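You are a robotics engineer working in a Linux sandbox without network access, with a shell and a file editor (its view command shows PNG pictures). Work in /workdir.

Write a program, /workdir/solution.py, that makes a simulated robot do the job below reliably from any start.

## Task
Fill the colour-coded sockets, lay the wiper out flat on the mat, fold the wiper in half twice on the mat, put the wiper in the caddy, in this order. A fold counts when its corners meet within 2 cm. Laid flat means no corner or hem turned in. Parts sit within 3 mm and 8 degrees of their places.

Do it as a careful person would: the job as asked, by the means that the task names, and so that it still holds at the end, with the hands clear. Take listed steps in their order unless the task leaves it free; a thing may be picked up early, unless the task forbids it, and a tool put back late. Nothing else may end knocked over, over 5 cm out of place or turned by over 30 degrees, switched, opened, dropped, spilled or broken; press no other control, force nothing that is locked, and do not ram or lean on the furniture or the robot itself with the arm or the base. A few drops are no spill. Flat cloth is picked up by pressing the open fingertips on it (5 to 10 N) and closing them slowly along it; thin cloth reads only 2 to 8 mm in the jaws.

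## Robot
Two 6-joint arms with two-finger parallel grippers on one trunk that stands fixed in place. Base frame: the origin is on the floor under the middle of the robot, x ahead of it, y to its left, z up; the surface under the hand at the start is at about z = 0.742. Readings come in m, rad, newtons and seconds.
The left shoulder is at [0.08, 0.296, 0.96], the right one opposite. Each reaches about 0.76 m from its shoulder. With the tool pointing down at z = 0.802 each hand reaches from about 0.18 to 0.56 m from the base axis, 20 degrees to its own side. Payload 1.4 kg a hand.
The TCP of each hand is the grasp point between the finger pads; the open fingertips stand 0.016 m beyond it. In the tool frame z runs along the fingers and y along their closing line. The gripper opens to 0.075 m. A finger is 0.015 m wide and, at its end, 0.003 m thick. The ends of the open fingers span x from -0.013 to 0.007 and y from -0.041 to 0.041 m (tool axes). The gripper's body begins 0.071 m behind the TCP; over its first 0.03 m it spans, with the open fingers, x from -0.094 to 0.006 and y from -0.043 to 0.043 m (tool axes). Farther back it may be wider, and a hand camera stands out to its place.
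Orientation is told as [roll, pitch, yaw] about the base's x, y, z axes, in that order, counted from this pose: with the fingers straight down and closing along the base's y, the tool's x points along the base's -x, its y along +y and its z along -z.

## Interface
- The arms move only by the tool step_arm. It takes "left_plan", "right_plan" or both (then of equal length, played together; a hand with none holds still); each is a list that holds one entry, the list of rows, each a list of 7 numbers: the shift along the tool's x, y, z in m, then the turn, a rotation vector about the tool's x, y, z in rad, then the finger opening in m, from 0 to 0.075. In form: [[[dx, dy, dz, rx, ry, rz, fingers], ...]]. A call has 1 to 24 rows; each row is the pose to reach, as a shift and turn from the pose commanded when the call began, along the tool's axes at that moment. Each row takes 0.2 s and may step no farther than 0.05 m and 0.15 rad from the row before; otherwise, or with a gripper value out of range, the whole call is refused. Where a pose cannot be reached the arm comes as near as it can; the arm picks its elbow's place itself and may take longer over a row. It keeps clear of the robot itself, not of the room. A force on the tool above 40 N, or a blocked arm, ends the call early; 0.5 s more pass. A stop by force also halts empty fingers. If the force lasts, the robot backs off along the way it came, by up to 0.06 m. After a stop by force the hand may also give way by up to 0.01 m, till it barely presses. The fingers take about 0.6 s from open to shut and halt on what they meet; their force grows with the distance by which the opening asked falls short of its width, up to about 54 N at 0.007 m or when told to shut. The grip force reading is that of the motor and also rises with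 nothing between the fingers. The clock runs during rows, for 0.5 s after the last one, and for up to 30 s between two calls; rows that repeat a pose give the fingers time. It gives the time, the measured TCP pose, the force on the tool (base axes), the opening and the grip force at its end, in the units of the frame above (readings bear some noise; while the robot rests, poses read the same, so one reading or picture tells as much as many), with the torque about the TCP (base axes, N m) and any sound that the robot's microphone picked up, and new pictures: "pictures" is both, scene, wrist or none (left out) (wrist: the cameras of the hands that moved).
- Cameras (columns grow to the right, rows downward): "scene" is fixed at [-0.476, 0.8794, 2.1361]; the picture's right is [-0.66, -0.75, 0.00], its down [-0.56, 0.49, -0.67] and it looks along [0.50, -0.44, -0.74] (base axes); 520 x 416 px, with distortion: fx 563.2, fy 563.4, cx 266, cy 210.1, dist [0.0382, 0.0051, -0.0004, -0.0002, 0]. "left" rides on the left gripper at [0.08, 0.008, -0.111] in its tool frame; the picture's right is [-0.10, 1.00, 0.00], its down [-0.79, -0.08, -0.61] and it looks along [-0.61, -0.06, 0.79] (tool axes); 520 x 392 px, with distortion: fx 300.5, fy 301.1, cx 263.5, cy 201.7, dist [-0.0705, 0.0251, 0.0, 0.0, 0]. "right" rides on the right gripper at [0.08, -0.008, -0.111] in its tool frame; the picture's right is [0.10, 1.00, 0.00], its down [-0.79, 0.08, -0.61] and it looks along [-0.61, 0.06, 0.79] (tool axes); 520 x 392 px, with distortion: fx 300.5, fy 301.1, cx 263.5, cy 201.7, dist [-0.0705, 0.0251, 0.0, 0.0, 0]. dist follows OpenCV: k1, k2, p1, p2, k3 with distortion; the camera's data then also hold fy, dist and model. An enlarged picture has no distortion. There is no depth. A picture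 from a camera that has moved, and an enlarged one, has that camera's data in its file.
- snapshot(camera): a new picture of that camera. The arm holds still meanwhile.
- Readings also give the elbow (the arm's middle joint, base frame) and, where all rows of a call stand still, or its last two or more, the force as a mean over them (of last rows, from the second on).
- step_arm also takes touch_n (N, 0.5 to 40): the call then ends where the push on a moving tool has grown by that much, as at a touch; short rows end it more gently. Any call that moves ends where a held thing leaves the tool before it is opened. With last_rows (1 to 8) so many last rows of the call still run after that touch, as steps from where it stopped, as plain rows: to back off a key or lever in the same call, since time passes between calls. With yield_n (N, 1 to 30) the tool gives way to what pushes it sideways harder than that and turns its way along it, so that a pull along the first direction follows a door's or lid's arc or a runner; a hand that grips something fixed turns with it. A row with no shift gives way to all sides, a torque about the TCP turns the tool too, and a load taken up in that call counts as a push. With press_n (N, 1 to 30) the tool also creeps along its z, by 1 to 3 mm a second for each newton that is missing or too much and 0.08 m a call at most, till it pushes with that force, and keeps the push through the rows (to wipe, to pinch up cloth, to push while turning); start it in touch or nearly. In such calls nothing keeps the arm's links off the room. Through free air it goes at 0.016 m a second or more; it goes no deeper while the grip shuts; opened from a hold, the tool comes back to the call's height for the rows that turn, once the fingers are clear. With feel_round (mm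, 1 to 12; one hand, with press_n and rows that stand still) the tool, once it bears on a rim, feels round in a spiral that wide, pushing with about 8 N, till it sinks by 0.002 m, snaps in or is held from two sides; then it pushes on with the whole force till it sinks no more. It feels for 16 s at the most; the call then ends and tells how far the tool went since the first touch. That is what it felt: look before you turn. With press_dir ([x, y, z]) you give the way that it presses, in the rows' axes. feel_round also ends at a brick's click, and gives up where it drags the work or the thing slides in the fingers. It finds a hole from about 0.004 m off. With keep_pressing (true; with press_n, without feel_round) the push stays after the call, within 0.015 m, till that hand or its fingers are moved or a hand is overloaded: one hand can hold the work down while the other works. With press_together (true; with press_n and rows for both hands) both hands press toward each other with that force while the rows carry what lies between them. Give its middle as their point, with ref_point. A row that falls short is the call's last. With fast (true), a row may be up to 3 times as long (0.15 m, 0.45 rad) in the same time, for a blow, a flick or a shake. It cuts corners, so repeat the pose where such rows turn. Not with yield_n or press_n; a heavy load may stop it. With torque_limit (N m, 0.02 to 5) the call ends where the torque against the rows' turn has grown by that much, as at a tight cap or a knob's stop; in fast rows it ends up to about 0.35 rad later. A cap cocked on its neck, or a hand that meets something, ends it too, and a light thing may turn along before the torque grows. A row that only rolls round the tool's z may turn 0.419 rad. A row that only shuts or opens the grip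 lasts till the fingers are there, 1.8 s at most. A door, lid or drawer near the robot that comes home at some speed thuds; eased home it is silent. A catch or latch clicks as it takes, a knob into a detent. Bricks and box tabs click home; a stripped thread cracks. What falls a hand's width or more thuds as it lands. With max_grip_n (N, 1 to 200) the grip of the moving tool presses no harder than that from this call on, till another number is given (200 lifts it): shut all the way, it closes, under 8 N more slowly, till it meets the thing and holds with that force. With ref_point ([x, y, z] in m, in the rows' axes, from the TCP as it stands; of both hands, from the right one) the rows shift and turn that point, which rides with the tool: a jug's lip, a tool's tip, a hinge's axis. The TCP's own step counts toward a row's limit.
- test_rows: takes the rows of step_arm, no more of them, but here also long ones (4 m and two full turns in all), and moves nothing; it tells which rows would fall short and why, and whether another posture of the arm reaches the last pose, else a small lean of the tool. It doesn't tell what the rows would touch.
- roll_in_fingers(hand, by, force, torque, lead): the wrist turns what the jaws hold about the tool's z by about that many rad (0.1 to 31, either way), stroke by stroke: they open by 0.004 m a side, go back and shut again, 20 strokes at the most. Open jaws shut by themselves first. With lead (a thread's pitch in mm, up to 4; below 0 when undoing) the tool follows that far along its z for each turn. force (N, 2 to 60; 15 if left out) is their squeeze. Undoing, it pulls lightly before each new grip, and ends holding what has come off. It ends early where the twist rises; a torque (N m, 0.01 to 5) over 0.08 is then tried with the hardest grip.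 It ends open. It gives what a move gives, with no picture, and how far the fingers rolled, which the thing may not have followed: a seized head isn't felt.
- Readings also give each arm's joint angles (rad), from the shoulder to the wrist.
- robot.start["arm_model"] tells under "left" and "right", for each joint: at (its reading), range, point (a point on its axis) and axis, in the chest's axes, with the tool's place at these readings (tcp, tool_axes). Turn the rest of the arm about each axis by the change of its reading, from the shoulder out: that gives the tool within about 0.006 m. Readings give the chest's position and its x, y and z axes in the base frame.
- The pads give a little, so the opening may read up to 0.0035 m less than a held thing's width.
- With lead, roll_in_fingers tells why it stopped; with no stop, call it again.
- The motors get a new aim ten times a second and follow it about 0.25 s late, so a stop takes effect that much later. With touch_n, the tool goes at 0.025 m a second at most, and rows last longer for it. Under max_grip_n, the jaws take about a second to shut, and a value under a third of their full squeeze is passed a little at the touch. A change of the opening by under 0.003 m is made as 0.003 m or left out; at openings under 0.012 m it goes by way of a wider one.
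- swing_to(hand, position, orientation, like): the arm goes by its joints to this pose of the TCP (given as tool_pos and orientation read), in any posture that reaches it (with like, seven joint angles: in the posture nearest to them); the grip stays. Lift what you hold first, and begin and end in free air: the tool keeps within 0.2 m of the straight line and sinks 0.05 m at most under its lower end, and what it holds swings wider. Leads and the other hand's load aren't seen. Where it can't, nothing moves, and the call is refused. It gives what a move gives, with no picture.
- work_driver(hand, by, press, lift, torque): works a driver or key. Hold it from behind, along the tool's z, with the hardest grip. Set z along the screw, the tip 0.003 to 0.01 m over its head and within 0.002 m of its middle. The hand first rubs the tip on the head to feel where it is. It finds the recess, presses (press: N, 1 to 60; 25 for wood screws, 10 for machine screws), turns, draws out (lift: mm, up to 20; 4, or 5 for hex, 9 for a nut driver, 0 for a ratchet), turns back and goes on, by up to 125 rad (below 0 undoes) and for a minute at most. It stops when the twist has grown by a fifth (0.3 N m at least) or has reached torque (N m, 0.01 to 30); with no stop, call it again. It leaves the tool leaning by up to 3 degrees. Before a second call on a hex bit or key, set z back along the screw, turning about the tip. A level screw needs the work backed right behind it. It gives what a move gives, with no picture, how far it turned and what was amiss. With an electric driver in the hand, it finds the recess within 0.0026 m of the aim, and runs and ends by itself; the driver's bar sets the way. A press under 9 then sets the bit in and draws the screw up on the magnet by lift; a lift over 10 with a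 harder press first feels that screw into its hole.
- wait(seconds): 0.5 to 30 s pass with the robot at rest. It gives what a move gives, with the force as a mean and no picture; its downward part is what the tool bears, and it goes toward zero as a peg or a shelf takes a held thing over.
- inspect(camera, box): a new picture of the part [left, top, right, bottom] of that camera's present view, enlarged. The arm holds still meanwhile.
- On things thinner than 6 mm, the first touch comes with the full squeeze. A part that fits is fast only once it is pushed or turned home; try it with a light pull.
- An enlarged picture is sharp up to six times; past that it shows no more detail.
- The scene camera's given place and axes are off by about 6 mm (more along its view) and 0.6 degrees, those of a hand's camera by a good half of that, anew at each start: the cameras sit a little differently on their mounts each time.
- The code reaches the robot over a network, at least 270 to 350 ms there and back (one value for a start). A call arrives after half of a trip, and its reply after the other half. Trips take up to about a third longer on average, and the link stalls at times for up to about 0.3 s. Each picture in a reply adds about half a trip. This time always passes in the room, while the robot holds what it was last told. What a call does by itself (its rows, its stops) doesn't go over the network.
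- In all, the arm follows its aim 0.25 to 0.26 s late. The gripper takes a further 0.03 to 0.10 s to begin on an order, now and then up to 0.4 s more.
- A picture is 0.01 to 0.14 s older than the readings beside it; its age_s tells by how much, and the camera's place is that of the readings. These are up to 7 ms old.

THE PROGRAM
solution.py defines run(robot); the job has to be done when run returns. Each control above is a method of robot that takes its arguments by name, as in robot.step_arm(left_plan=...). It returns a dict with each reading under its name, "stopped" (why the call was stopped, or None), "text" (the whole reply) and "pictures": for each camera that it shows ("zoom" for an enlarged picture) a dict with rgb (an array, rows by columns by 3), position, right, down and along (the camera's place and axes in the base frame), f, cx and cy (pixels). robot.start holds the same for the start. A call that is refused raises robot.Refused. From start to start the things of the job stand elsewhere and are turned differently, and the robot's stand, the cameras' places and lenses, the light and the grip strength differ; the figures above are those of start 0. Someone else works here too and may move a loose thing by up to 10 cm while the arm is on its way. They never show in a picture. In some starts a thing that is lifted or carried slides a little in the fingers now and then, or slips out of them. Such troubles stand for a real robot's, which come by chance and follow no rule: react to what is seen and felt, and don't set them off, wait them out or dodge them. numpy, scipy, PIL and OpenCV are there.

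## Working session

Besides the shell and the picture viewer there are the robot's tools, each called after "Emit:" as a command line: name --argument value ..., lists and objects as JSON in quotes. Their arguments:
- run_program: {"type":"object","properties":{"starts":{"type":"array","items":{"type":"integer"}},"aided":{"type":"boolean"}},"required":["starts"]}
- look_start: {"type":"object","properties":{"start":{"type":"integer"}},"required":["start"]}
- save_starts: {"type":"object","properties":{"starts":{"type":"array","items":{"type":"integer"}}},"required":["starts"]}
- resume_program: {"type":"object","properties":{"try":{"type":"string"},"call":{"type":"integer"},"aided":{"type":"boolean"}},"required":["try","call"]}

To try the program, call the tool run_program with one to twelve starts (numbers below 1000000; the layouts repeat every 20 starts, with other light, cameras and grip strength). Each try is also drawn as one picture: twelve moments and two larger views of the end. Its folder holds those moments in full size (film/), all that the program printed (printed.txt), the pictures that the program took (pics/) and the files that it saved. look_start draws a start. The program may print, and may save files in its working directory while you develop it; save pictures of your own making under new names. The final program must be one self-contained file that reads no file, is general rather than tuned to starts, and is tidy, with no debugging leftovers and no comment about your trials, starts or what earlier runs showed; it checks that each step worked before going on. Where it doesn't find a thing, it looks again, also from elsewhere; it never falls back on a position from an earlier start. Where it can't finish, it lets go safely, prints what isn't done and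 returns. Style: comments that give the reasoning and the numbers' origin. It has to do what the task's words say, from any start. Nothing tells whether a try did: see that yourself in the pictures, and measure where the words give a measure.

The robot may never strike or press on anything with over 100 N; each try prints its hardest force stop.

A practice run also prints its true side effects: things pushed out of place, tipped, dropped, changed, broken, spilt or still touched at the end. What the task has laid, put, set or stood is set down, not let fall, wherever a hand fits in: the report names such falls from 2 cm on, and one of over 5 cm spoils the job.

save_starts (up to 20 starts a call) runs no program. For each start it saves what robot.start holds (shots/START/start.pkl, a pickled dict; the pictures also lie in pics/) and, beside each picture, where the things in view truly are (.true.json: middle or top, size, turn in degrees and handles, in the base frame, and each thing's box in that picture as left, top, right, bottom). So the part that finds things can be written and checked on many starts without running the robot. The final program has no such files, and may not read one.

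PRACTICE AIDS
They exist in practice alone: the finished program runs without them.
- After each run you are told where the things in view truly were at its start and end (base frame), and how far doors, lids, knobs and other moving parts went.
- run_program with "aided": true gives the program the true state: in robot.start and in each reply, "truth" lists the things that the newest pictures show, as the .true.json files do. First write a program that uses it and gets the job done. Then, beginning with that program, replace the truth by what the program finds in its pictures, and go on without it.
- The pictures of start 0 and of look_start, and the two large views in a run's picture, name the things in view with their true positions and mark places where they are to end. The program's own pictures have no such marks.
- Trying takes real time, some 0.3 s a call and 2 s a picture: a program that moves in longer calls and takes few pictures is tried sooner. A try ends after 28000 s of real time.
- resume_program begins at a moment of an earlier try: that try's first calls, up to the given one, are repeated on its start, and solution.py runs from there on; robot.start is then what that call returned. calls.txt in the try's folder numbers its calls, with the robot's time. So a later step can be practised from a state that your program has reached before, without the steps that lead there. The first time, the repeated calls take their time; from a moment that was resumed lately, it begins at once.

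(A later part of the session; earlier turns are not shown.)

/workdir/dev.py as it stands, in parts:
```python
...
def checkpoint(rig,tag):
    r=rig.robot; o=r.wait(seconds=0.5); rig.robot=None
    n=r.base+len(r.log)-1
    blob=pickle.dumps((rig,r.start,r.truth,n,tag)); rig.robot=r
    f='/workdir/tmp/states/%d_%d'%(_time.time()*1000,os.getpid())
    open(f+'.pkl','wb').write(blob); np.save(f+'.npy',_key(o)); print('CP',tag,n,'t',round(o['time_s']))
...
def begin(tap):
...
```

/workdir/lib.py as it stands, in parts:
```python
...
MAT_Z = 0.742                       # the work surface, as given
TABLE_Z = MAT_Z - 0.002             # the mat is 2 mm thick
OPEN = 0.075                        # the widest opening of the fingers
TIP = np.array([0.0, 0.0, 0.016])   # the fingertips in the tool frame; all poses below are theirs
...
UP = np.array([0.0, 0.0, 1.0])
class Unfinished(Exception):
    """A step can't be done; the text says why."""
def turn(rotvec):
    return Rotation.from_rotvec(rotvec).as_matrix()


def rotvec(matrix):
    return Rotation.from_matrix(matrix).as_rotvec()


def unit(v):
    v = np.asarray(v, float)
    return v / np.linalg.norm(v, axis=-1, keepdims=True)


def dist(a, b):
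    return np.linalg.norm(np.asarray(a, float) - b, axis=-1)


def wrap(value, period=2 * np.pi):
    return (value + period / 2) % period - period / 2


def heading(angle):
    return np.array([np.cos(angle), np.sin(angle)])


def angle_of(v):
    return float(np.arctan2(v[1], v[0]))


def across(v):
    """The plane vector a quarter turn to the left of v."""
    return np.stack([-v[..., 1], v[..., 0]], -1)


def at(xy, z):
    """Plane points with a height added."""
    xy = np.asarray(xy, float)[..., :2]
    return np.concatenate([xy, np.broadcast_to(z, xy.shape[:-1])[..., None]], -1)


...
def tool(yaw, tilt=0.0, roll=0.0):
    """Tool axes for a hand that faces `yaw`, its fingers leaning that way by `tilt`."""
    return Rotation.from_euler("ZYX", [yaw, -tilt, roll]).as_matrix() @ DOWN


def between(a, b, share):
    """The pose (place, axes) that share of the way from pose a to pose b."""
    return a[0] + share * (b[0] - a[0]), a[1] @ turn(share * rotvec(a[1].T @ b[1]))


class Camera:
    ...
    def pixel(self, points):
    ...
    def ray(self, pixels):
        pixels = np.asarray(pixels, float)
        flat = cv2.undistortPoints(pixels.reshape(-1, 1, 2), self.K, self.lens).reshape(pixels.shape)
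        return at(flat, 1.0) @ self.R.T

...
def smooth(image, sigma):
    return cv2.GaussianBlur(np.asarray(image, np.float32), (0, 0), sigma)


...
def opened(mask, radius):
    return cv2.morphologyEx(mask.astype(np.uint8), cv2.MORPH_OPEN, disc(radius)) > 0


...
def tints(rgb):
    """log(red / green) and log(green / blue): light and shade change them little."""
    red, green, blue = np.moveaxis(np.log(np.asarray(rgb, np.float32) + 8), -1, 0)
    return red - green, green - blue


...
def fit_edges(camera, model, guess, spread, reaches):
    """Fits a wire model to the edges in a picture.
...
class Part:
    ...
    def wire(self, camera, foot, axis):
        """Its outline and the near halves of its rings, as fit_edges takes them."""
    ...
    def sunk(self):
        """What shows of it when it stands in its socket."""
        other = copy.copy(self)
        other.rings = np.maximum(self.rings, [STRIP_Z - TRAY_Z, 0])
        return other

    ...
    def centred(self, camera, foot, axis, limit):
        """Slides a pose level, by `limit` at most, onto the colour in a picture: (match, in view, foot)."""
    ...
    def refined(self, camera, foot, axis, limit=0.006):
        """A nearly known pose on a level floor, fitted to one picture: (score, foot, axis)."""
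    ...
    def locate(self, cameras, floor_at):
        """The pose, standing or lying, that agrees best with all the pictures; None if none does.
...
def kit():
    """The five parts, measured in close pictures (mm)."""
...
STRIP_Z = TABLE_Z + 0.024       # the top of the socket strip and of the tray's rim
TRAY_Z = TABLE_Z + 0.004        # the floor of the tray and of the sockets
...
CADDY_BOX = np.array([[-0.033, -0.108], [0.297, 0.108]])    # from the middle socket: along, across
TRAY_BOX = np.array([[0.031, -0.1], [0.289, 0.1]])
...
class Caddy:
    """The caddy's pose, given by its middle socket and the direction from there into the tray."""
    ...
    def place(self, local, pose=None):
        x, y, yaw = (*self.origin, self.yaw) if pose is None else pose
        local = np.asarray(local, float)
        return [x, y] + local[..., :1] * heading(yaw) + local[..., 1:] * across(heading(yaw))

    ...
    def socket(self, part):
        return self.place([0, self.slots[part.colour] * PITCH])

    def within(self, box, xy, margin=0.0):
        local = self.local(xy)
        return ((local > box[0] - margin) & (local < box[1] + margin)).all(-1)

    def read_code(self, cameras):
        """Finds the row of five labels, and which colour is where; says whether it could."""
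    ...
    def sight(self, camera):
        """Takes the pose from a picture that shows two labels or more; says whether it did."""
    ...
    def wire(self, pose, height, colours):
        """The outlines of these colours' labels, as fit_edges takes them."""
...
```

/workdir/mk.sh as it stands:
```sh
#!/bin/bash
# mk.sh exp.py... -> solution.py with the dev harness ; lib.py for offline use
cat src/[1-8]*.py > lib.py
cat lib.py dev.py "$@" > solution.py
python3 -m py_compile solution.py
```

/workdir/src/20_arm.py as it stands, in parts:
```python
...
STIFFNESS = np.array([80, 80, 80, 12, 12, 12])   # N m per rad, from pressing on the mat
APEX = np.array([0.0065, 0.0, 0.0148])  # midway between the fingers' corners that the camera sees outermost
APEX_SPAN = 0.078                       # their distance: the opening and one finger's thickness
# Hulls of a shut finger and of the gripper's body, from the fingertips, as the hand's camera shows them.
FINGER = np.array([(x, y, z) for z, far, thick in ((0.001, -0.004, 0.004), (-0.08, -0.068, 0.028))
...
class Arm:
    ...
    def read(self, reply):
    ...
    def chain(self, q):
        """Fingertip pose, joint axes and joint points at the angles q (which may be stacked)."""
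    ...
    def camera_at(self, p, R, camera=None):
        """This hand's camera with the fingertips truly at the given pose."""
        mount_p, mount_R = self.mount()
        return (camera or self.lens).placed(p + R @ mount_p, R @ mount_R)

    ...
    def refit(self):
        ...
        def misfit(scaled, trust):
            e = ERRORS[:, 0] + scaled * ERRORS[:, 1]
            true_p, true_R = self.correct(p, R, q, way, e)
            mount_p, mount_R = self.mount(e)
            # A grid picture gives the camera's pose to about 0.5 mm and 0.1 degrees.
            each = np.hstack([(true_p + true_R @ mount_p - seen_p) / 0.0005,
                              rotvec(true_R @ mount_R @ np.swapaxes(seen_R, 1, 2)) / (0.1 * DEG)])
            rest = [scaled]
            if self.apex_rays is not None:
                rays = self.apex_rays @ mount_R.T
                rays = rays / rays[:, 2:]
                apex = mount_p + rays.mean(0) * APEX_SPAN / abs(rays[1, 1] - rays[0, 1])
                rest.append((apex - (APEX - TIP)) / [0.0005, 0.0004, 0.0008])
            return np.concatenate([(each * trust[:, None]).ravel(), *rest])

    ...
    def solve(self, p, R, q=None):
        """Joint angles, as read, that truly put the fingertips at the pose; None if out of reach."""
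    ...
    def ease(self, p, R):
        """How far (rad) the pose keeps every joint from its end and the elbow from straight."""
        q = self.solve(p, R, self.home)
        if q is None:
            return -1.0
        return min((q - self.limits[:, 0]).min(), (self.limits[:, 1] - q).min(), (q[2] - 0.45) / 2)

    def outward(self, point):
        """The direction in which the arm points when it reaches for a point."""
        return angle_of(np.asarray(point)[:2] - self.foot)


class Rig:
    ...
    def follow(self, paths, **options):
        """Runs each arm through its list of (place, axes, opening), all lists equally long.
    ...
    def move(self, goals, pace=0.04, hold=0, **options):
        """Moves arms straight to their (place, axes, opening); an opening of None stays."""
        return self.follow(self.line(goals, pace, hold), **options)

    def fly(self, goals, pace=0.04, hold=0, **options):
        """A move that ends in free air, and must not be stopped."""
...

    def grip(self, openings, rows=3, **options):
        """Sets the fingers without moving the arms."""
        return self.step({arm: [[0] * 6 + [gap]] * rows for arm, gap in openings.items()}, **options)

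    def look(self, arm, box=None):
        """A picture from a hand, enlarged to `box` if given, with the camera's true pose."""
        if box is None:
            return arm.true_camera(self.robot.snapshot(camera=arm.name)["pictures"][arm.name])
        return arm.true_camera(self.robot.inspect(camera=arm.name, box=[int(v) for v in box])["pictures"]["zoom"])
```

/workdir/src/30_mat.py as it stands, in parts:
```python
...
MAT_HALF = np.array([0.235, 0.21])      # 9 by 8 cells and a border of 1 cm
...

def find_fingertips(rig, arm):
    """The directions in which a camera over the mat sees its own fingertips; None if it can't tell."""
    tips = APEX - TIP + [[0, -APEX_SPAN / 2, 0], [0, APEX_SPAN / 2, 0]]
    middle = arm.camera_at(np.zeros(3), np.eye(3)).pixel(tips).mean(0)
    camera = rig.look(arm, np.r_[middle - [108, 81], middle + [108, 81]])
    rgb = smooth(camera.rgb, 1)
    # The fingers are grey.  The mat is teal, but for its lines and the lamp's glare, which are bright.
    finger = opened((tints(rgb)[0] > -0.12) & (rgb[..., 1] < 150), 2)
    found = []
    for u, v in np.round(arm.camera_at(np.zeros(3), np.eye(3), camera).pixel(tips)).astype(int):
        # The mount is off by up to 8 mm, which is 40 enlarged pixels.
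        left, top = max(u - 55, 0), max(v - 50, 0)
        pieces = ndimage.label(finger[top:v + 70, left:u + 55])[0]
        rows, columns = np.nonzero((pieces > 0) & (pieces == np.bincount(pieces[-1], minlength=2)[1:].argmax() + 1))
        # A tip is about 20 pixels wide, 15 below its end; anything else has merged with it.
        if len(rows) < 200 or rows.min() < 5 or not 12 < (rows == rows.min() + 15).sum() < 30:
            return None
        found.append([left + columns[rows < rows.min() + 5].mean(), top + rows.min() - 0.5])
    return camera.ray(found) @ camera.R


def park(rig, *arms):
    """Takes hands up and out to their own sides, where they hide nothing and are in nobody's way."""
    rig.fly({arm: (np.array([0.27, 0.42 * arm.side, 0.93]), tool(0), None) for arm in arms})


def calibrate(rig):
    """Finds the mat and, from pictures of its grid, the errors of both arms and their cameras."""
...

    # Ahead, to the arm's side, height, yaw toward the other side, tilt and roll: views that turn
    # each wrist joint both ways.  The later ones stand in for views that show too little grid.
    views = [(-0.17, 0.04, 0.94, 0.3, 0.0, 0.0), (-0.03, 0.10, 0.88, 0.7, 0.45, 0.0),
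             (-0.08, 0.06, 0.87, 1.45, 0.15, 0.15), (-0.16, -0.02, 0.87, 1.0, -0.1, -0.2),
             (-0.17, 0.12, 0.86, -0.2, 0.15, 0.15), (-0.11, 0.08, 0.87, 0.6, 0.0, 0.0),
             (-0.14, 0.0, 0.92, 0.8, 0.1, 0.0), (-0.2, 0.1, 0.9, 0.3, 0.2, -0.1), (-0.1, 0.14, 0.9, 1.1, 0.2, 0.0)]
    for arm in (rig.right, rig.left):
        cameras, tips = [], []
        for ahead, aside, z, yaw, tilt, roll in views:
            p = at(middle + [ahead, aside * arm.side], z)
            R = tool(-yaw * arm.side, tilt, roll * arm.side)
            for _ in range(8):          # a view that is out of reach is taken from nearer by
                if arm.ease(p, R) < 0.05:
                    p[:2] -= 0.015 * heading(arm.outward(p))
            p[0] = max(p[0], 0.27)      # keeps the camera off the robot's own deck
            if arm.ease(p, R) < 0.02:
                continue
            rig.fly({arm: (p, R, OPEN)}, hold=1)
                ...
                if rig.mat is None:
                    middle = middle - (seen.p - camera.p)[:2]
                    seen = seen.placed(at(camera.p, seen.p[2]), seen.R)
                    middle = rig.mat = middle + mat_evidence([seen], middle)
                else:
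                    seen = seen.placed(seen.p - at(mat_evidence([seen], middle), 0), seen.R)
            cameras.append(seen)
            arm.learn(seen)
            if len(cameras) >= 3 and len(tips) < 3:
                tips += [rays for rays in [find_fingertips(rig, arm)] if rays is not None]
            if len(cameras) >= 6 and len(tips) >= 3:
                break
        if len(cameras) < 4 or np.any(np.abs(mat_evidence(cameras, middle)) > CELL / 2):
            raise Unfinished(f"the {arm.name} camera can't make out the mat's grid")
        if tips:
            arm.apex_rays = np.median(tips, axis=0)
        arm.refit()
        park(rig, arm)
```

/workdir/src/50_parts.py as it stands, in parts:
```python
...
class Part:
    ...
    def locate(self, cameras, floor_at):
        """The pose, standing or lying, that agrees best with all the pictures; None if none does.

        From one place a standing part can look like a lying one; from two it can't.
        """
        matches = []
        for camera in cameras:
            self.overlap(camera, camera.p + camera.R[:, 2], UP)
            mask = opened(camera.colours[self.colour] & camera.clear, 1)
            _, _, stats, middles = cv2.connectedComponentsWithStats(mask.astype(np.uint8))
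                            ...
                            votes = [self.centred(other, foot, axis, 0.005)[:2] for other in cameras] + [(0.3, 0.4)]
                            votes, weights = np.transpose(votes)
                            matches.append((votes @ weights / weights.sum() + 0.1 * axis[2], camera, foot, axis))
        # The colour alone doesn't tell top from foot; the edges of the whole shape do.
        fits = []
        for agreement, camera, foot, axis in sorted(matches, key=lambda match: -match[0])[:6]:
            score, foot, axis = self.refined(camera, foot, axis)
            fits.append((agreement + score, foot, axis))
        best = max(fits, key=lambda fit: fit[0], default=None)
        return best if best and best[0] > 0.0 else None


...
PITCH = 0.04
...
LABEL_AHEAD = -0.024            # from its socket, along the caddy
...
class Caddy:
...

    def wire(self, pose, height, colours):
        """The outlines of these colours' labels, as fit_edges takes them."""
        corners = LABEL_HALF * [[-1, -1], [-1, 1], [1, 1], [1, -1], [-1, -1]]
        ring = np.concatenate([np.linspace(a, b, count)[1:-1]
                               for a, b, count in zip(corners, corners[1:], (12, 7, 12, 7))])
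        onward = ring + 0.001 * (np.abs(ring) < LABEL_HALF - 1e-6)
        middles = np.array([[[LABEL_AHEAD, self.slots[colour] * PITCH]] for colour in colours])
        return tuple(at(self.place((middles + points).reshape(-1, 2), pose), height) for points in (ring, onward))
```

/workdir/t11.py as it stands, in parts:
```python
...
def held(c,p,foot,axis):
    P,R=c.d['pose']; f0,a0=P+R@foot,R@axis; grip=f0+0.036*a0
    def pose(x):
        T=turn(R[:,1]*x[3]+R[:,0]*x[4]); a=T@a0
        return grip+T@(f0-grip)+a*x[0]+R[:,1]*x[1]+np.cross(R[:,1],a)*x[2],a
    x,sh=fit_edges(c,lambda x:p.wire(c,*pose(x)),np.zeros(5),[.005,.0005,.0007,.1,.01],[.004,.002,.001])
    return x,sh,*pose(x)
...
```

View /workdir/tmp/a.png

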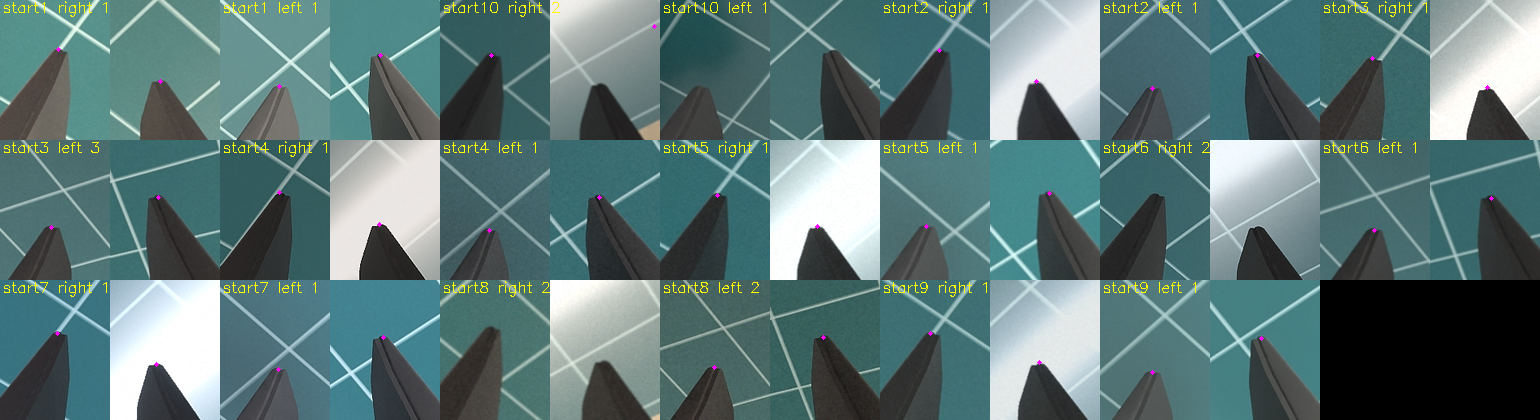

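```bash
cd /workdir && python3 - <<'E'
s=open('src/30_mat.py').read()
a=s.index("def find_fingertips"); b=s.index("def park")
s=s[:a]+'''def find_fingertips(arm, cameras):
    """The directions in which a camera sees its own fingertips, from enlarged pictures over the mat."""
    # The fingers are grey and stay put.  The mat is teal, and its lines and glare are bright and move.
    greys = [(tints(rgb)[0] > -0.12) & (rgb[..., 1] < 150) for rgb in (smooth(c.rgb, 1) for c in cameras)]
    finger = opened(np.mean(greys, axis=0) > 0.7, 2)
    found = []
    for u, v in np.round(arm.camera_at(np.zeros(3), np.eye(3), cameras[0]).pixel(APEXES)).astype(int):
        # The mount is off by up to 8 mm, which is 40 enlarged pixels.
        left, top = max(u - 55, 0), max(v - 50, 0)
        pieces = ndimage.label(finger[top:v + 70, left:u + 55])[0]
        rows, columns = np.nonzero((pieces > 0) & (pieces == np.bincount(pieces[-1], minlength=2)[1:].argmax() + 1))
        # A tip is about 20 pixels wide, 15 below its end; anything else is a misreading.
        if len(rows) < 200 or rows.min() < 5 or not 12 < (rows == rows.min() + 15).sum() < 30:
            return None
        found.append([left + columns[rows < rows.min() + 5].mean(), top + rows.min() - 0.5])
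    return cameras[0].ray(found) @ cameras[0].R


'''+s[b:]
s=s.replace('''            if len(cameras) >= 3 and len(tips) < 3:
                tips += [rays for rays in [find_fingertips(rig, arm)] if rays is not None]
            if len(cameras) >= 6 and len(tips) >= 3:
                break
''','''            if len(cameras) >= 3:
                tips.append(rig.look(arm, np.r_[between_tips - [108, 81], between_tips + [108, 81]]))
            if len(cameras) >= 6:
                arm.apex_rays = find_fingertips(arm, tips)
                if arm.apex_rays is not None:
                    break
''').replace("        cameras, tips = [], []\n","        cameras, tips = [], []\n        between_tips = arm.camera_at(np.zeros(3), np.eye(3)).pixel(APEXES).mean(0)\n").replace('''        if tips:
            arm.apex_rays = np.median(tips, axis=0)
''','')
open('src/30_mat.py','w').write(s)
s=open('src/20_arm.py').read()
a=s.index("APEX = np"); b=s.index("# Hulls of")
s=s[:a]+"""# The open fingers' corners that the camera sees outermost: the opening and one finger's thickness apart.
APEXES = np.array([[0.0065, -0.039, -0.0012], [0.0065, 0.039, -0.0012]])
"""+s[b:]
s=s.replace("rays.mean(0) * APEX_SPAN / abs(rays[1, 1] - rays[0, 1])","rays.mean(0) * np.ptp(APEXES[:, 1]) / np.ptp(rays[:, 1])").replace("(apex - (APEX - TIP))","(apex - APEXES.mean(0))")
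open('src/20_arm.py','w').write(s)
E
cat > src/55_kitting.py <<'E'


# ---------------------------------------------------------------------------------------------
# Step 1: the parts go into their sockets, by the left hand
# ---------------------------------------------------------------------------------------------

GRIP_HEIGHT = 0.029     # fingertips above a part's foot: 9 mm are left over the strip when it is home
GRIP_AHEAD = 0.004      # the pads' middle lies this far ahead of the fingertips' line
ABOVE_PARTS = 0.85      # fingertips at this height clear the tallest part, even in its socket
DECK_X = 0.175          # a camera nearer than this looks onto the robot's own deck


def finger_room(tips, yaw, opening, thing, tilt=0.0):
    """How far the fingers stay from an upright thing given as (xy, radius, height of its top)."""
    xy, radius, top = thing
    up = top - tips[2]
    if up < -0.008:
        return 1.0
    up = max(up, 0)
    ahead, aside = (xy - tips[:2]) @ heading(yaw), abs((xy - tips[:2]) @ across(heading(yaw)))
    # A finger is a wedge: going up, it gains 0.7 mm in breadth and 0.32 mm in thickness per mm.
    return np.hypot(max(-0.008 - up * np.tan(tilt) - ahead, ahead - 0.013 - 0.7 * up, 0),
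                    max(opening / 2 - aside, aside - opening / 2 - 0.003 - 0.32 * up, 0)) - radius


class Kitting:
    def __init__(self, rig):
        self.rig, self.arm = rig, rig.left
        self.parts, self.caddy = kit(), Caddy()
        self.held = None        # the part in the fingers, and its foot and axis in their frame

    def floor_at(self, xy):
        if self.caddy.within(CADDY_BOX, xy):
            return TRAY_Z if self.caddy.within(TRAY_BOX, xy) else STRIP_Z
        return MAT_Z if (np.abs(xy[:2] - self.rig.mat) < MAT_HALF).all() else TABLE_Z

    def things(self, but=None):
        """The parts as upright things to keep clear of; a lying one counts as three."""
        things = []
        for part in self.parts:
            if part is not but and part.foot is not None:
                if part.axis[2] > 0.7:
                    things.append((part.foot[:2], part.radius, part.foot[2] + part.height))
                else:
                    things += [((part.foot + share * part.height * part.axis)[:2], part.radius,
                                part.foot[2] + part.radius) for share in (0.15, 0.5, 0.85)]
        return things

    def survey(self):
        """Finds the caddy and all the parts; if some are missing, it looks from more places."""
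        arm, caddy, cameras = self.arm, self.caddy, []
        rounds = [[(0.2, 0.3, 0.95, 0), (0.31, 0.37, 0.95, 0), (0.39, 0.3, 0.94, 0)],
                  [(0.3, 0.15, 0.95, -0.9), (0.22, 0.2, 0.94, -1.5), (0.24, 0.46, 0.94, 1.1), (0.37, 0.45, 0.94, 0.6)],
                  [(0.42, 0.1, 0.93, -0.4), (0.3, -0.03, 0.94, -0.9), (0.22, 0.4, 0.9, -1.2), (0.46, 0.36, 0.9, 0)]]
        for views in rounds:
            for x, y, z, yaw in views:
                p = np.array([x, y, z])
                self.rig.fly({arm: (p, tool(yaw, arm.least_tilt([p], yaw)), OPEN)}, hold=1)
                cameras.append(self.rig.look(arm))
            if not (any([caddy.sight(camera) for camera in cameras]) if caddy.slots else caddy.read_code(cameras)):
                continue
            for part in self.parts:
                part.seated = self.in_socket(part, cameras)
                home = at(caddy.socket(part), TRAY_Z), UP
                part.foot, part.axis = home if part.seated else part.locate(cameras, self.floor_at)
            if all(part.foot is not None for part in self.parts):
                return
        if caddy.slots is None:
            raise Unfinished("the caddy's sockets are nowhere to be seen")

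    def in_socket(self, part, cameras):
        """Whether pictures show a part standing sunk in its socket."""
        foot, votes = at(self.caddy.socket(part), TRAY_Z), []
        for camera in cameras:
            # Standing on the strip instead, it would show 2 cm higher and longer.
            match, in_view, _ = part.sunk().centred(camera, foot, UP, 0.005)
            other = part.centred(camera, foot + (STRIP_Z - TRAY_Z) * UP, UP, 0.005)[0]
            votes.append(in_view * np.array([1, match, other]))
        seen, match, other = np.sum(votes, axis=0)
        return match > 0.45 * max(seen, 0.5) and match > other

    def close_up(self, point, half=110):
        """An enlarged picture round a point."""
        half = np.array([half, 0.75 * half])
        middle = np.clip(self.arm.camera_at(*self.arm.pose).pixel(point), half, self.arm.lens.clear.shape[::-1] - half)
        return self.rig.look(self.arm, np.r_[middle - half, middle + half])

    def choose_grip(self, part, tips, opening, yaws):
        """The yaw and tilt with room for the fingers, an easy reach and a free view for the camera."""
        arm, options = self.arm, []
        for yaw in yaws:
            tilt = arm.least_tilt([tips, at(tips, ABOVE_PARTS)], yaw)
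            if tilt > 0.45:
                continue
            eye = arm.camera_at(tips, tool(yaw, tilt)).p
            room = min([finger_room(tips, yaw, opening, thing, tilt) for thing in self.things(part)] + [0.012])
            hidden = min([dist(xy, tips[:2] - 0.035 * heading(yaw)) for xy, _, _ in self.things(part)] + [0.03])
            options.append((100 * room + 30 * hidden + 60 * min(eye[0], DECK_X) - 2 * tilt
                            - 0.1 * abs(yaw - 0.3), yaw, tilt))
        if not options:
            raise Unfinished(f"the {part.name} is out of reach")
        return max(options)[1:]

    def hover(self, part, middle, height, opening, yaws):
        """Goes above a part and finds it anew there; gives the hand's yaw and tilt."""
        yaw, tilt = self.choose_grip(part, at(middle, height), opening, yaws)
        self.rig.fly({self.arm: (at(middle, ABOVE_PARTS), tool(yaw, tilt), opening)}, hold=1)
        camera = self.rig.look(self.arm)
        score, foot, axis = part.refined(camera, part.foot, part.axis, 0.012)
        if score < 0.45:
            raise Unfinished(f"the {part.name} is no longer where it was")
        part.foot, part.axis = foot, axis
        return yaw, tilt

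    def descend(self, tips, R, opening):
        """Straight down to a grip; the arm's lag, read part way, is made up for on the rest."""
        self.rig.fly({self.arm: (tips + 0.035 * UP, R, opening)}, pace=0.025)
        lag = tips[:2] - self.arm.pose[0][:2]
        self.rig.fly({self.arm: (tips + at(lag, -0.001), R, opening)}, pace=0.015)

    def shut_on(self, part):
        """Grips the part where it was last seen, and notes how it sits in the fingers."""
        arm = self.arm
        self.rig.grip({arm: 0.0})
        if not -0.005 < arm.width - 2 * part.radius < 0.002:        # the pads give by up to 3.5 mm
            raise Unfinished(f"the fingers didn't close on the {part.name}")
        self.held = part, None, None
        camera = self.close_up(part.foot + 0.4 * part.height * part.axis)
        p, R = arm.pose
        # The fingers have pushed it to the middle between them.
        foot = part.foot - at(R[:2, 1], 0) * ((part.foot + part.middle * part.axis - p) @ R[:, 1])
        score, part.foot, part.axis = part.refined(camera, foot, part.axis, 0.004)
        self.held = part, R.T @ (part.foot - p), R.T @ part.axis
        return score

    def pick(self, part):
        """Takes a standing part from above."""
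        opening = 2 * part.radius + 0.02
        height = part.foot[2] + GRIP_HEIGHT
        yaw, tilt = self.hover(part, part.foot, height, opening, np.arange(-1.8, 1.9, 0.2))
        self.descend(at(part.foot[:2] - GRIP_AHEAD * heading(yaw), height), tool(yaw, tilt), opening)
        score, foot, _ = part.refined(self.close_up(part.foot + 0.03 * UP), part.foot, UP)
        if score < 0.5 or dist(foot, part.foot) > 0.006:
            raise Unfinished(f"the {part.name} isn't between the fingers")
        part.foot = foot
        self.shut_on(part)

    def holding(self, foot, yaw):
        """The hand's pose that holds the part upright with its foot at a place."""
        _, in_hand, axis = self.held
        R = tool(yaw, np.arctan2(axis[0], -axis[2]))
        return foot - R @ in_hand, R, 0.0

    def check_hold(self, stopped=None):
        part = self.held[0]
        if self.arm.width < part.radius:
            self.held = None
            raise Unfinished(f"the {part.name} slipped from the fingers")
        if stopped:
            raise Unfinished(f"a move with the {part.name} was cut short: {stopped}")

    def carry(self, goal, yaw):
        """Carries the held part's foot to a place, no higher than the things on the way call for."""
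        part, in_hand, _ = self.held
        p, R = self.arm.pose
        start, first_yaw = p + R @ in_hand, angle_of(R[:2, 1]) - np.pi / 2
        shares = np.linspace(0, 1, int(max(dist(start[:2], goal[:2]) / 0.012, abs(wrap(yaw - first_yaw)) / 0.1)) + 2)
        yaws = first_yaw + shares * wrap(yaw - first_yaw)
        feet = start + shares[:, None] * (goal - start)
        for foot, way in zip(feet, yaws):
            foot[2] = (STRIP_Z if self.caddy.within(CADDY_BOX, foot, 0.035) else MAT_Z) + 0.012
            for xy, radius, top in self.things(part):
                if dist(xy, foot[:2]) < radius + part.radius + 0.012:
                    foot[2] = max(foot[2], top + 0.012)
                while finger_room(self.holding(foot, way)[0], way, 2 * part.radius, (xy, radius, top)) < 0.007:
                    foot[2] += 0.005
        feet[:, 2] = ndimage.maximum_filter1d(feet[:, 2], 3)
        corners = [(start, first_yaw), *zip(feet, yaws), (goal, yaw)]
        path = [self.holding(foot, way) for (a, _), (b, way) in zip(corners, corners[1:])
                for foot in np.linspace(a, b, int(dist(a, b) / 0.018) + 2)[1:]]
        self.check_hold(self.rig.follow({self.arm: path}))

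    def sight_socket(self):
        """From one picture: the held part's socket (with its rim's height) and how the part now sits."""
        (part, in_hand, in_hand_axis), caddy = self.held, self.caddy
        camera = self.close_up(at(caddy.socket(part), STRIP_Z + 0.005), 130)
        p, R = self.arm.pose

        def labels():
            return fit_edges(camera, lambda x: caddy.wire(x[:3], x[3], caddy.slots), [*caddy.origin, caddy.yaw, STRIP_Z],
                             [0.004, 0.004, 0.02, 0.001], [0.004, 0.002, 0.001])

        caddy.sight(camera)
        x, share = labels()
        if share < 0.7 and caddy.sight(self.rig.look(self.arm)):
            x, share = labels()
        if share < 0.7:
            raise Unfinished("the caddy is no longer where it was")
        caddy.origin, caddy.yaw = x[:2], x[2]

        def pose(x):    # slid along itself, swung about the closing line, and a little across the pads
            axis = turn(R[:, 1] * x[1]) @ R @ in_hand_axis
            pivot = p + R @ (in_hand + 0.036 * in_hand_axis)
            return pivot + (x[0] - 0.036) * axis + x[2] * R[:, 1] + x[3] * np.cross(R[:, 1], axis), axis

        fits = []
        for guess in ([0, 0], [-0.005, 0], [-0.01, 0], [0, 0.15], [0, -0.15]):
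            fits.append(fit_edges(camera, lambda x: part.wire(camera, *pose(x)), [*guess, 0, 0],
                                  [0.002, 0.03, 0.0005, 0.0007], [0.003, 0.0015, 0.001]))
            if fits[0][1] > 0.75:
                break
        y, share = max(fits, key=lambda fit: fit[1] - 10 * abs(fit[0][0]) - 0.3 * abs(fit[0][1]))
        if share < 0.5:
            raise Unfinished(f"the {part.name} has shifted too far in the fingers")
        foot, axis = pose(y)
        self.note = share, y
        return at(caddy.socket(part), x[3]), R.T @ (foot - p), R.T @ axis

    def insert(self, part):
        """Puts the held part into its socket, which has only 0.8 mm to spare on each side."""
        arm, caddy = self.arm, self.caddy
        over = at(caddy.socket(part), STRIP_Z + 0.014)
        # Turned by 0.6 rad toward the empty side, the fingers pass in front of the neighbour.
        options = []
        for yaw in caddy.yaw + np.array([0.6, 0.3, 0, -0.3, -0.6]):
            p, R, _ = self.holding(at(over, TRAY_Z), yaw)
            room = min([finger_room(p, yaw, 2 * part.radius + 0.007, thing) for thing in self.things(part)] + [0.005])
            options.append((room + 0.1 * min(arm.ease(p + 0.04 * UP, R), 0.1) + 1e-5 * yaw, yaw))
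        yaw = max(options)[1]
        self.carry(over, yaw)

        def miss():
            p, R = arm.pose
            return socket - p - R @ self.held[1]

        def lower(height):
            """Each step down makes up for the lag that friction left after the one before."""
            lag[:2] += miss()[:2]
            self.check_hold(self.rig.move({arm: self.holding(socket + lag + height * UP, yaw)}, pace=0.005))

        socket, *self.held = part, *self.sight_socket()
E
echo
```

```text
(no output)
```

```bash
cd /workdir && python3 - <<'E'
s=open('src/20_arm.py').read()
s=s.replace('''    def outward(self, point):''','''    def least_tilt(self, points, yaw, least=0.0):
        """The smallest forward lean of the fingers at which the hand reaches all the points; else 0.7."""
        for tilt in np.arange(least, 0.66, 0.075):
            if all(self.ease(p, tool(yaw, tilt)) > 0.03 for p in points):
                return tilt
        return 0.7

    def outward(self, point):''')
s=s.replace('''    def grip(self, openings''','''    def allows(self, arm, poses):
        """Whether the robot would take a hand through these poses; it keeps it clear of its own body."""
        (p0, R0), q, rows = arm.command, arm.q, []
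        for p, R in poses:
            q = arm.solve(p, R, q)
            if q is None:
                return False
            p, R = arm.chain(q)[:2]
            rows.append([float(v) for v in (*(R0.T @ (p - R @ TIP - p0 + R0 @ TIP)), *rotvec(R0.T @ R), arm.gap)])
        text = self.robot.test_rows(**{f"{arm.name}_plan": [rows]})["text"]
        self.said = text
        return "short" not in text

    def grip(self, openings''')
open('src/20_arm.py','w').write(s)
s=open('src/50_parts.py').read()
s=s.replace('''        best = max(fits, key=lambda fit: fit[0], default=None)
        return best if best and best[0] > 0.0 else None''','''        score, foot, axis = max(fits, key=lambda fit: fit[0], default=(0, None, None))
        return (foot, axis) if score > 0.95 else (None, None)       # true matches reach 1.2 to 1.8''').replace("None if none does","two Nones if none does")
s=s.replace("def wire(self, pose, height, colours):\n        \"\"\"The outlines of these colours' labels","def wire(self, pose):\n        \"\"\"The outlines of the labels").replace("[[[LABEL_AHEAD, self.slots[colour] * PITCH]] for colour in colours]","[[[LABEL_AHEAD, slot * PITCH]] for slot in self.slots.values()]").replace("pose), height) for points","pose), STRIP_Z) for points")
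open('src/50_parts.py','w').write(s)

s=open('src/55_kitting.py').read()
s=s[:s.index("    def choose_grip")].replace("DECK_X = 0.175          # a camera nearer than this looks onto the robot's own deck","DECK = 0.165, 0.865     # the front and the top of the robot's own deck, which a camera can't see through")
s=s.replace("self.held = None        # the part in the fingers, and its foot and axis in their frame","self.held = None        # the part in the fingers,\n        self.in_hand = None     # and its foot and axis in their frame")
s+='''    def hover(self, part, tips, opening, yaws):
        """Goes above a part, turned for an easy grip with a free view, and finds it anew from there."""
        arm, others, options = self.arm, self.things(part), []
        above = at(tips, ABOVE_PARTS)
        for yaw in yaws:
            tilt = arm.least_tilt([tips, above], yaw)
            eye = arm.camera_at(above, tool(yaw, tilt)).p
            past_deck = np.interp(DECK[1], [TABLE_Z, eye[2]], [tips[0] - part.radius, eye[0]]) - DECK[0]
            room = min([finger_room(tips, yaw, opening, thing, tilt) for thing in others] + [0.012])
            if tilt < 0.46:     # with more, the camera comes down among the parts
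                options.append((100 * room + 60 * min(past_deck, 0) - 2 * tilt - 0.1 * abs(yaw - 0.3), yaw, tilt))
        for _, yaw, tilt in sorted(options, reverse=True):
            R = tool(yaw, tilt)
            if self.rig.allows(arm, [(above, R), (tips - [0.01, 0, 0], R)]):
                self.rig.fly({arm: (above, R, opening)}, hold=1)
                self.find_again(part)
                return yaw, R
        raise Unfinished(f"the {part.name} is out of reach")

    def find_again(self, part):
        score, foot, axis = part.refined(self.close_up(part.foot + part.middle * part.axis), part.foot, part.axis, 0.015)
        self.note = round(score, 2)
        if score < 0.45:
            raise Unfinished(f"the {part.name} is no longer where it was")
        part.foot, part.axis = foot, axis

    def take(self, part, tips, R):
        """Goes straight down round a part and grips it.  The arm's lag, read part way, is made up for."""
        arm = self.arm
        self.rig.fly({arm: (tips + 0.035 * UP, R, None)}, pace=0.025)
        self.rig.fly({arm: (tips + at(tips[:2] - arm.pose[0][:2], -0.001), R, None)}, pace=0.015)
        self.rig.grip({arm: 0.0})
        if not -0.005 < arm.width - 2 * part.radius < 0.002:        # the pads give by up to 3.5 mm
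            raise Unfinished(f"the fingers didn't close on the {part.name}")
        p, R = arm.pose
        # The fingers have pushed it to the middle between them and squared it to their pads.
        self.held, self.in_hand = part, (R.T @ (part.foot - p) * [1, 0, 1], unit(R.T @ part.axis * [1, 0, 1]))

    def holding(self, foot, yaw):
        """The hand's pose that holds the part upright with its foot at a place."""
        in_hand, axis = self.in_hand
        R = tool(yaw, np.arctan2(axis[0], -axis[2]))
        return foot - R @ in_hand, R, 0.0

    def held_pose(self):
        p, R = self.arm.pose
        return p + R @ self.in_hand[0], R @ self.in_hand[1]

    def check_hold(self, stopped):
        part = self.held
        if self.arm.width < part.radius:
            self.held = None
            raise Unfinished(f"the {part.name} slipped from the fingers")
        if stopped:
            raise Unfinished(f"a move with the {part.name} was cut short: {stopped}")

    def carry(self, goal):
        """Takes the hand to a pose, with the held part no higher than the things on the way call for."""
        part, start = self.held, self.arm.pose
        count = int(max(dist(start[0][:2], goal[0][:2]) / 0.012, np.linalg.norm(rotvec(start[1].T @ goal[1])) / 0.1))
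        poses = [between(start, goal, share) for share in np.linspace(0, 1, count + 2)]
        for p, R in poses:
            ends = p + (self.in_hand[0] + [[0], [0.5 * part.height], [part.height]] * self.in_hand[1]) @ R.T
            lowest = ends[:, 2].min() - part.radius * np.hypot(*(R @ self.in_hand[1])[:2])
            floor = STRIP_Z if self.caddy.within(CADDY_BOX, ends, 0.035).any() else MAT_Z
            tops = [top for xy, radius, top in self.things(part)
                    if dist(ends[:, :2], xy).min() < radius + part.radius + 0.012]
            p[2] += max([floor] + tops) + 0.012 - lowest
            yaw = angle_of(R[:2, 1]) - np.pi / 2
            while any(finger_room(p, yaw, 2 * part.radius, thing) < 0.007 for thing in self.things(part)):
                p[2] += 0.005
        heights = ndimage.maximum_filter1d([p[2] for p, _ in poses], 3)
        corners = [start] + [(at(p, z), R) for (p, R), z in zip(poses, heights)] + [goal]
        path = [(*between(a, b, share), 0.0) for a, b in zip(corners, corners[1:])
                for share in np.linspace(0, 1, int(dist(a[0], b[0]) / 0.018) + 2)[1:]]
        self.check_hold(self.rig.follow({self.arm: path}))

    def set_down(self, goal):
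        """Carries the held part to where the hand at this pose rests it on its floor, and lets go."""
        arm, part = self.arm, self.held
        p, R = goal[:2]
        self.carry((p + 0.012 * UP, R))
        self.check_hold(self.rig.move({arm: (p - 0.003 * UP, R, 0.0)}, pace=0.006))
        foot, axis = self.held_pose()
        part.foot, part.axis = foot, UP if axis[2] > 0.7 else unit(at(axis, 0))
        self.let_go(0.016)

    def let_go(self, spare):
        arm = self.arm
        self.rig.grip({arm: 2 * self.held.radius + spare})
        self.held = None
        self.rise()

    def rise(self):
        """Straight up until the fingers are clear of everything."""
        p, R = self.arm.pose
        if p[2] < ABOVE_PARTS - 0.005:
            self.rig.fly({self.arm: (at(p, ABOVE_PARTS), R, None)}, pace=0.02)

    def sight_socket(self, on_rim=False):
        """Measures, in one picture, the caddy and how the part now sits in the fingers."""
        part, caddy = self.held, self.caddy
        camera = self.close_up(at(caddy.socket(part), STRIP_Z + 0.005), 130)

        def labels():
            return fit_edges(camera, caddy.wire, [*caddy.origin, caddy.yaw], [0.004, 0.004, 0.02], [0.004, 0.002, 0.001])

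        caddy.sight(camera)
        x, share = labels()
        if share < 0.7 and caddy.sight(self.rig.look(self.arm)):
            x, share = labels()
        if share < 0.7:
            raise Unfinished("the caddy is no longer where it was")
        caddy.origin, caddy.yaw = x[:2], x[2]

        (p, R), (foot, axis) = self.arm.pose, self.held_pose()

        def pose(x):    # slid along itself, swung about the closing line, and shifted across the pads
            swung = turn(R[:, 1] * x[1]) @ axis
            return foot + 0.036 * (axis - swung) + x[0] * swung + x[2] * R[:, 1] + x[3] * np.cross(R[:, 1], axis), swung

        def fit(slide, swing, spread):
            return fit_edges(camera, lambda x: part.wire(camera, *pose(x)), [slide, swing, 0, 0], spread,
                             [0.003, 0.0015, 0.001])

        # One picture hardly tells a slide from a shift.  On the rim the foot's height is known, though;
        # in the air, the part is taken not to have slid as long as that fits.
        slide = STRIP_Z - foot[2] if on_rim else 0.0
        y, share = fit(slide, 0, [0.0002, 0.01, 0.0007, 0.002])
        if share < 0.7:
            for guess in ([0, 0], [-0.005, 0], [-0.01, 0], [-0.015, 0], [0, 0.15], [0, -0.15], [-0.005, 0.15], [-0.005, -0.15]):
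                other, better = fit(*guess, [0.003, 0.05, 0.0007, 0.001])
                if better > share + 0.1:
                    y, share = other, better
        if share < 0.4:
            raise Unfinished(f"the {part.name} has shifted too far in the fingers")
        foot, axis = pose(y)
        self.in_hand = R.T @ (foot - p), R.T @ axis
        self.note = round(share, 2), (y * [1000, 57, 1000, 1000]).round(1).tolist()

    def insert(self, part):
        """Puts the held part into its socket, which has only 0.8 mm to spare on each side."""
        arm, caddy = self.arm, self.caddy
        # Turned by 0.6 rad toward the empty side, the fingers pass in front of the neighbour.
        options = []
        for yaw in caddy.yaw + np.array([0.6, 0.3, 0, -0.3, -0.6]):
            p, R, _ = self.holding(at(caddy.socket(part), TRAY_Z), yaw)
            room = min([finger_room(p, yaw, 2 * part.radius + 0.007, thing) for thing in self.things(part)] + [0.005])
            options.append((room + 0.1 * min(arm.ease(at(p, ABOVE_PARTS), R), 0.05) + 1e-5 * yaw, yaw))
        yaw = max(options)[1]
        self.carry(self.holding(at(caddy.socket(part), STRIP_Z + 0.014), yaw)[:2])
        self.sight_socket()
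        lag, aim = np.zeros(2), np.zeros(2)

        def miss():
            return caddy.socket(part) + aim - self.held_pose()[0][:2]

        def go(height, correct=True):
            """Friction leaves the hand a millimetre or two off; each step makes up for the last."""
            lag[:] += miss() * correct
            goal = self.holding(at(caddy.socket(part) + aim + lag, STRIP_Z + height), yaw)
            self.check_hold(self.rig.move({arm: goal}, pace=0.005))
            return STRIP_Z - self.held_pose()[0][2]

        go(0.009, correct=dist(miss(), 0) < 0.003)
        for attempt in range(7):
            go(0.005)
            self.sight_socket()
            for height in (0.0035, 0.0025, 0.002, 0.002):
                if dist(miss(), 0) > 0.0004:
                    go(height)
            m = miss()
            depth = go(-0.008)
            self.trace.append((self.note, (m * 1000).round(1).tolist(), (miss() * 1000).round(1).tolist(), round(depth * 1000, 1)))
            if depth > 0.004:
                go(TRAY_Z - STRIP_Z - 0.003, correct=False)
                part.foot, part.axis = at(caddy.socket(part), TRAY_Z), UP
                self.let_go(0.007)
                part.seated = self.in_socket(part, [self.rig.look(arm)])
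                return
            self.sight_socket(on_rim=True)
            go(0.012, correct=False)
            # If measuring twice hasn't helped, the aim goes round the measured place.
            aim[:] = 0.001 * heading(2.4 * attempt) * (attempt > 0)
            go(0.009)
        raise Unfinished(f"the {part.name} won't go into its socket")

    def pick(self, part):
        """Takes a standing part from above."""
        height = part.foot[2] + GRIP_HEIGHT
        yaw, R = self.hover(part, at(part.foot, height), 2 * part.radius + 0.02, np.arange(-1.8, 1.9, 0.2))
        self.take(part, at(part.foot[:2] - GRIP_AHEAD * heading(yaw), height), R)

    def free_spot(self):
        """A place on the mat, in easy reach and away from the parts."""
        spots = [np.array([x, self.rig.mat[1] + y]) for x in self.rig.mat[0] - np.array([0.1, 0.15]) for y in (0.1, 0.03)]
        return max(spots, key=lambda spot: min([dist(spot, xy) for xy, _, _ in self.things(self.held)] + [0.13]))

    def stand_up(self, part):
        """Stands a fallen part on its foot.  That takes room, so it is first laid out on the mat."""
        arm, opening = self.arm, 2 * part.radius + 0.016

        def tips(height):
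            return part.foot + 0.031 * part.axis + (height - part.radius) * UP

        def nearest(yaw):
            return yaw + wrap(angle_of(part.axis) - yaw, np.pi)

        along = wrap(angle_of(part.axis) + np.array([0, np.pi]))
        yaw, R = self.hover(part, tips(0.004), opening, along)
        self.take(part, tips(0.004), turn((nearest(yaw) - yaw) * UP) @ R)
        # Facing across its arm, the hand can lean far forward and far back.
        spot, (_, R) = self.free_spot(), arm.pose
        sideways = arm.outward(spot) + np.pi / 2
        facing = sideways if part.axis[:2] @ heading(yaw) < 0 else sideways - np.pi
        self.carry((at(arm.pose[0], arm.pose[0][2] + 0.012), R))
        halfway = turn(wrap(arm.outward(spot) - yaw) * UP) @ R
        self.carry((at(spot, MAT_Z + 0.02), halfway))
        self.set_down((at(spot, MAT_Z + 0.004), turn(wrap(facing - yaw) * UP) @ R))

        # Gripped with the fingers leaning 45 degrees toward its foot, it is upright when they lean as far back.
        self.rig.fly({arm: (at(spot, ABOVE_PARTS), tool(arm.outward(spot)), opening)})
        self.rig.fly({arm: (at(spot, ABOVE_PARTS), tool(sideways), opening)}, hold=1)
        part.foot[2] = MAT_Z + part.radius
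        self.find_again(part)
        yaw = nearest(sideways)
        self.rig.fly({arm: (tips(0.06), tool(yaw, 0.78), opening)})
        self.take(part, tips(0.008), tool(yaw, 0.78))
        upright = self.holding(at(spot, MAT_Z), yaw)
        for goal in ((tips(0.055), arm.pose[1], 0.0), (upright[0] + 0.02 * UP, *upright[1:])):
            self.check_hold(self.rig.move({arm: goal}, pace=0.015))
        self.set_down(upright)
        part.foot[2] = MAT_Z
        self.rig.fly({arm: (at(spot, ABOVE_PARTS), tool(yaw), None)})

    def recover(self):
        """After a mishap: stands or lays what is still held on the mat, and gets the hand clear."""
        arm = self.arm
        if self.held and arm.width > self.held.radius:
            p, R = arm.pose
            foot, axis = self.held_pose()
            lowest = foot[2] - self.held.radius * np.hypot(*axis[:2])
            self.set_down((at(self.free_spot(), MAT_Z + p[2] - lowest), R))
        self.held = None
        if arm.width > 0.003:
            self.rig.grip({arm: min(arm.width + 0.007, OPEN)})
        self.rise()
        self.rig.robot.wait(seconds=2)      # a fallen part has to come to rest

    def run(self):
        self.trace = []
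        self.survey()
        trouble = None
        for _ in range(16):
            left = [part for part in self.parts if not part.seated]
            if not left:
                return
            # Along the row, so that each part has a neighbour on one side only.
            part = min(left, key=lambda part: (part.foot is None, self.caddy.slots[part.colour]))
            try:
                if part.foot is None:
                    raise Unfinished(f"the {part.name} is nowhere to be seen")
                if part.axis[2] < 0.7:
                    self.stand_up(part)
                self.pick(part)
                self.insert(part)
                if not part.seated:
                    raise Unfinished(f"the {part.name} doesn't show in its socket")
            except Unfinished as mishap:
                trouble = mishap
                print(f"trying again: {mishap}")
                self.recover()
                self.survey()
        raise Unfinished(str(trouble))
'''
open('src/55_kitting.py','w').write(s)
E
cat > p4.py <<'E'
def experiment(tap):
    rig=begin(tap); l=rig.left
    if rig.tag=='start': calibrate(rig); checkpoint(rig,'cal')
    K=rig.kit=Kitting(rig); ins=K.insert
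    def insert(p):
        n=K.note; K.trace=[]
        try: ins(p)
        finally: print(p.name[:3],n,len(K.trace),K.trace if len(K.trace)>1 or VERBOSE else '',p.seated,end='\n' if len(K.trace)>1 or VERBOSE else '; ')
    K.insert=insert
    try: K.run()
    finally: del K.insert
    park(rig,l); checkpoint(rig,'parts')
VERBOSE=1
E
./mk.sh ecloth.py p4.py
```

```text
(no output)
```

Emit:
run_program --starts '[0,13]' --aided true

```text
start 0: the program ran to its end; ended at 195 s after 142 calls; force stops 0; side effects: none; picture: runs/037_start0/film.png
truly, at the start (base frame, m): oil dropper middle [0.234, 0.334, 0.782], turned 131.0 degrees; tip brush middle [0.233, 0.413, 0.776], turned 118.0 degrees; green gauge middle [0.215, 0.179, 0.773], turned -56.0 degrees; red gauge middle [0.249, 0.243, 0.773], turned -59.0 degrees; wax stick middle [0.323, 0.478, 0.771], turned -139.0 degrees; wiper middle [0.451, -0.362, 0.742], its own corners [[0.273, -0.248, 0.744], [0.298, -0.513, 0.742], [0.635, -0.481, 0.741], [0.603, -0.205, 0.743]], 99% lying open; mat top [0.42, -0.07, 0.742], turned -90.0 degrees; caddy top [0.488, 0.275, 0.744], turned -90.0 degrees; caddy middle [0.46, 0.275, 0.752], turned -90.0 degrees
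truly, at the end (base frame, m): oil dropper middle [0.327, 0.355, 0.786], turned 143.0 degrees; tip brush middle [0.328, 0.314, 0.78], turned 130.0 degrees; green gauge middle [0.328, 0.275, 0.776], turned -78.0 degrees; red gauge middle [0.328, 0.235, 0.776], turned -79.0 degrees; wax stick middle [0.328, 0.194, 0.774], turned -127.0 degrees; wiper middle [0.451, -0.362, 0.742], its own corners [[0.273, -0.248, 0.744], [0.298, -0.513, 0.742], [0.635, -0.481, 0.741], [0.603, -0.205, 0.743]], 99% lying open; mat top [0.42, -0.07, 0.742], turned -90.0 degrees; caddy top [0.488, 0.275, 0.744], turned -90.0 degrees; caddy middle [0.46, 0.275, 0.752], turned -90.0 degrees
truly, parts that move: spares box lid flap turns from 90 (shut) to 0 (open) degrees: 0 at the start, 0 to 0 on the way, 0 at the end
CP cal 37 t 52
wax 0.85 1 [((np.float64(0.9), [0.0, 0.2, -0.6, -0.8]), [0.1, 0.3], [-1.8, 0.5], np.float64(5.8))] True
red 0.81 1 [((np.float64(0.75), [-0.0, 0.1, -0.4, 0.3]), [-0.1, 0.3], [-0.9, 0.2], np.float64(6.9))] True
gre 0.81 1 [((np.float64(0.67), [0.0, 0.5, 0.0, 0.0]), [-1.4, 0.5], [0.8, 0.1], np.float64(6.9))] True
tip 0.89 1 [((np.float64(0.87), [-0.0, -0.0, -0.1, -0.9]), [0.2, 0.1], [-0.3, 0.8], np.float64(6.9))] False
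trying again: the tip brush doesn't show in its socket
oil 0.72 1 [((np.float64(0.7), [-0.0, 0.1, -0.5, -0.4]), [-0.1, -0.3], [0.3, 0.3], np.float64(6.4))] True
CP parts 142 t 194

start 13: the program ran to its end; ended at 408 s after 448 calls; force stops 0; side effects: none; picture: runs/037_start13/film.png
truly, at the start (base frame, m): oil dropper middle [0.348, 0.388, 0.782], turned -39.0 degrees; tip brush middle [0.267, 0.164, 0.776], turned 2.0 degrees; green gauge middle [0.259, 0.267, 0.773], turned -45.0 degrees; red gauge middle [0.194, 0.119, 0.773], turned 40.0 degrees; wax stick middle [0.236, 0.429, 0.771], turned -58.0 degrees; wiper middle [0.437, -0.477, 0.742], its own corners [[0.231, -0.427, 0.742], [0.342, -0.67, 0.742], [0.649, -0.529, 0.741], [0.529, -0.279, 0.743]], 99% lying open; mat top [0.42, -0.12, 0.742], turned -90.0 degrees; caddy top [0.488, 0.225, 0.744], turned -90.0 degrees; caddy middle [0.46, 0.225, 0.752], turned -90.0 degrees
truly, at the end (base frame, m): oil dropper middle [0.348, 0.388, 0.782], turned -39.0 degrees; tip brush middle [0.267, 0.164, 0.776], turned 2.0 degrees; green gauge middle [0.259, 0.267, 0.773], turned -45.0 degrees; red gauge middle [0.194, 0.119, 0.773], turned 40.0 degrees; wax stick middle [0.328, 0.144, 0.774], turned -45.0 degrees; wiper middle [0.437, -0.477, 0.742], its own corners [[0.231, -0.427, 0.742], [0.342, -0.67, 0.742], [0.649, -0.529, 0.741], [0.529, -0.279, 0.743]], 99% lying open; mat top [0.42, -0.12, 0.742], turned -90.0 degrees; caddy top [0.488, 0.225, 0.744], turned -90.0 degrees; caddy middle [0.46, 0.225, 0.752], turned -90.0 degrees
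CP cal 37 t 52
wax 0.83 1 [((np.float64(0.98), [0.0, 0.1, 0.3, -0.2]), [-0.0, -0.2], [-0.8, 0.4], np.float64(7.0))] True
trying again: the red gauge is no longer where it was
trying again: the red gauge is no longer where it was
trying again: the red gauge is no longer where it was
trying again: the red gauge is no longer where it was
trying again: the red gauge is no longer where it was
trying again: the red gauge is no longer where it was
trying again: the red gauge is no longer where it was
trying again: the red gauge is no longer where it was
trying again: the red gauge is no longer where it was
trying again: the red gauge is no longer where it was
trying again: the red gauge is no longer where it was
trying again: the red gauge is no longer where it was
trying again: the red gauge is no longer where it was
trying again: the red gauge is no longer where it was
trying again: the red gauge is no longer where it was
Traceback (most recent call last):
  File "solution.py", line 1400, in run
    try: experiment(tap)
         ~~~~~~~~~~^^^^^
  File "solution.py", line 1483, in experiment
    try: K.run()
         ~~~~~^^
  File "solution.py", line 1344, in run
    raise Unfinished(str(trouble))
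<run_path>.Unfinished: the red gauge is no longer where it was
```

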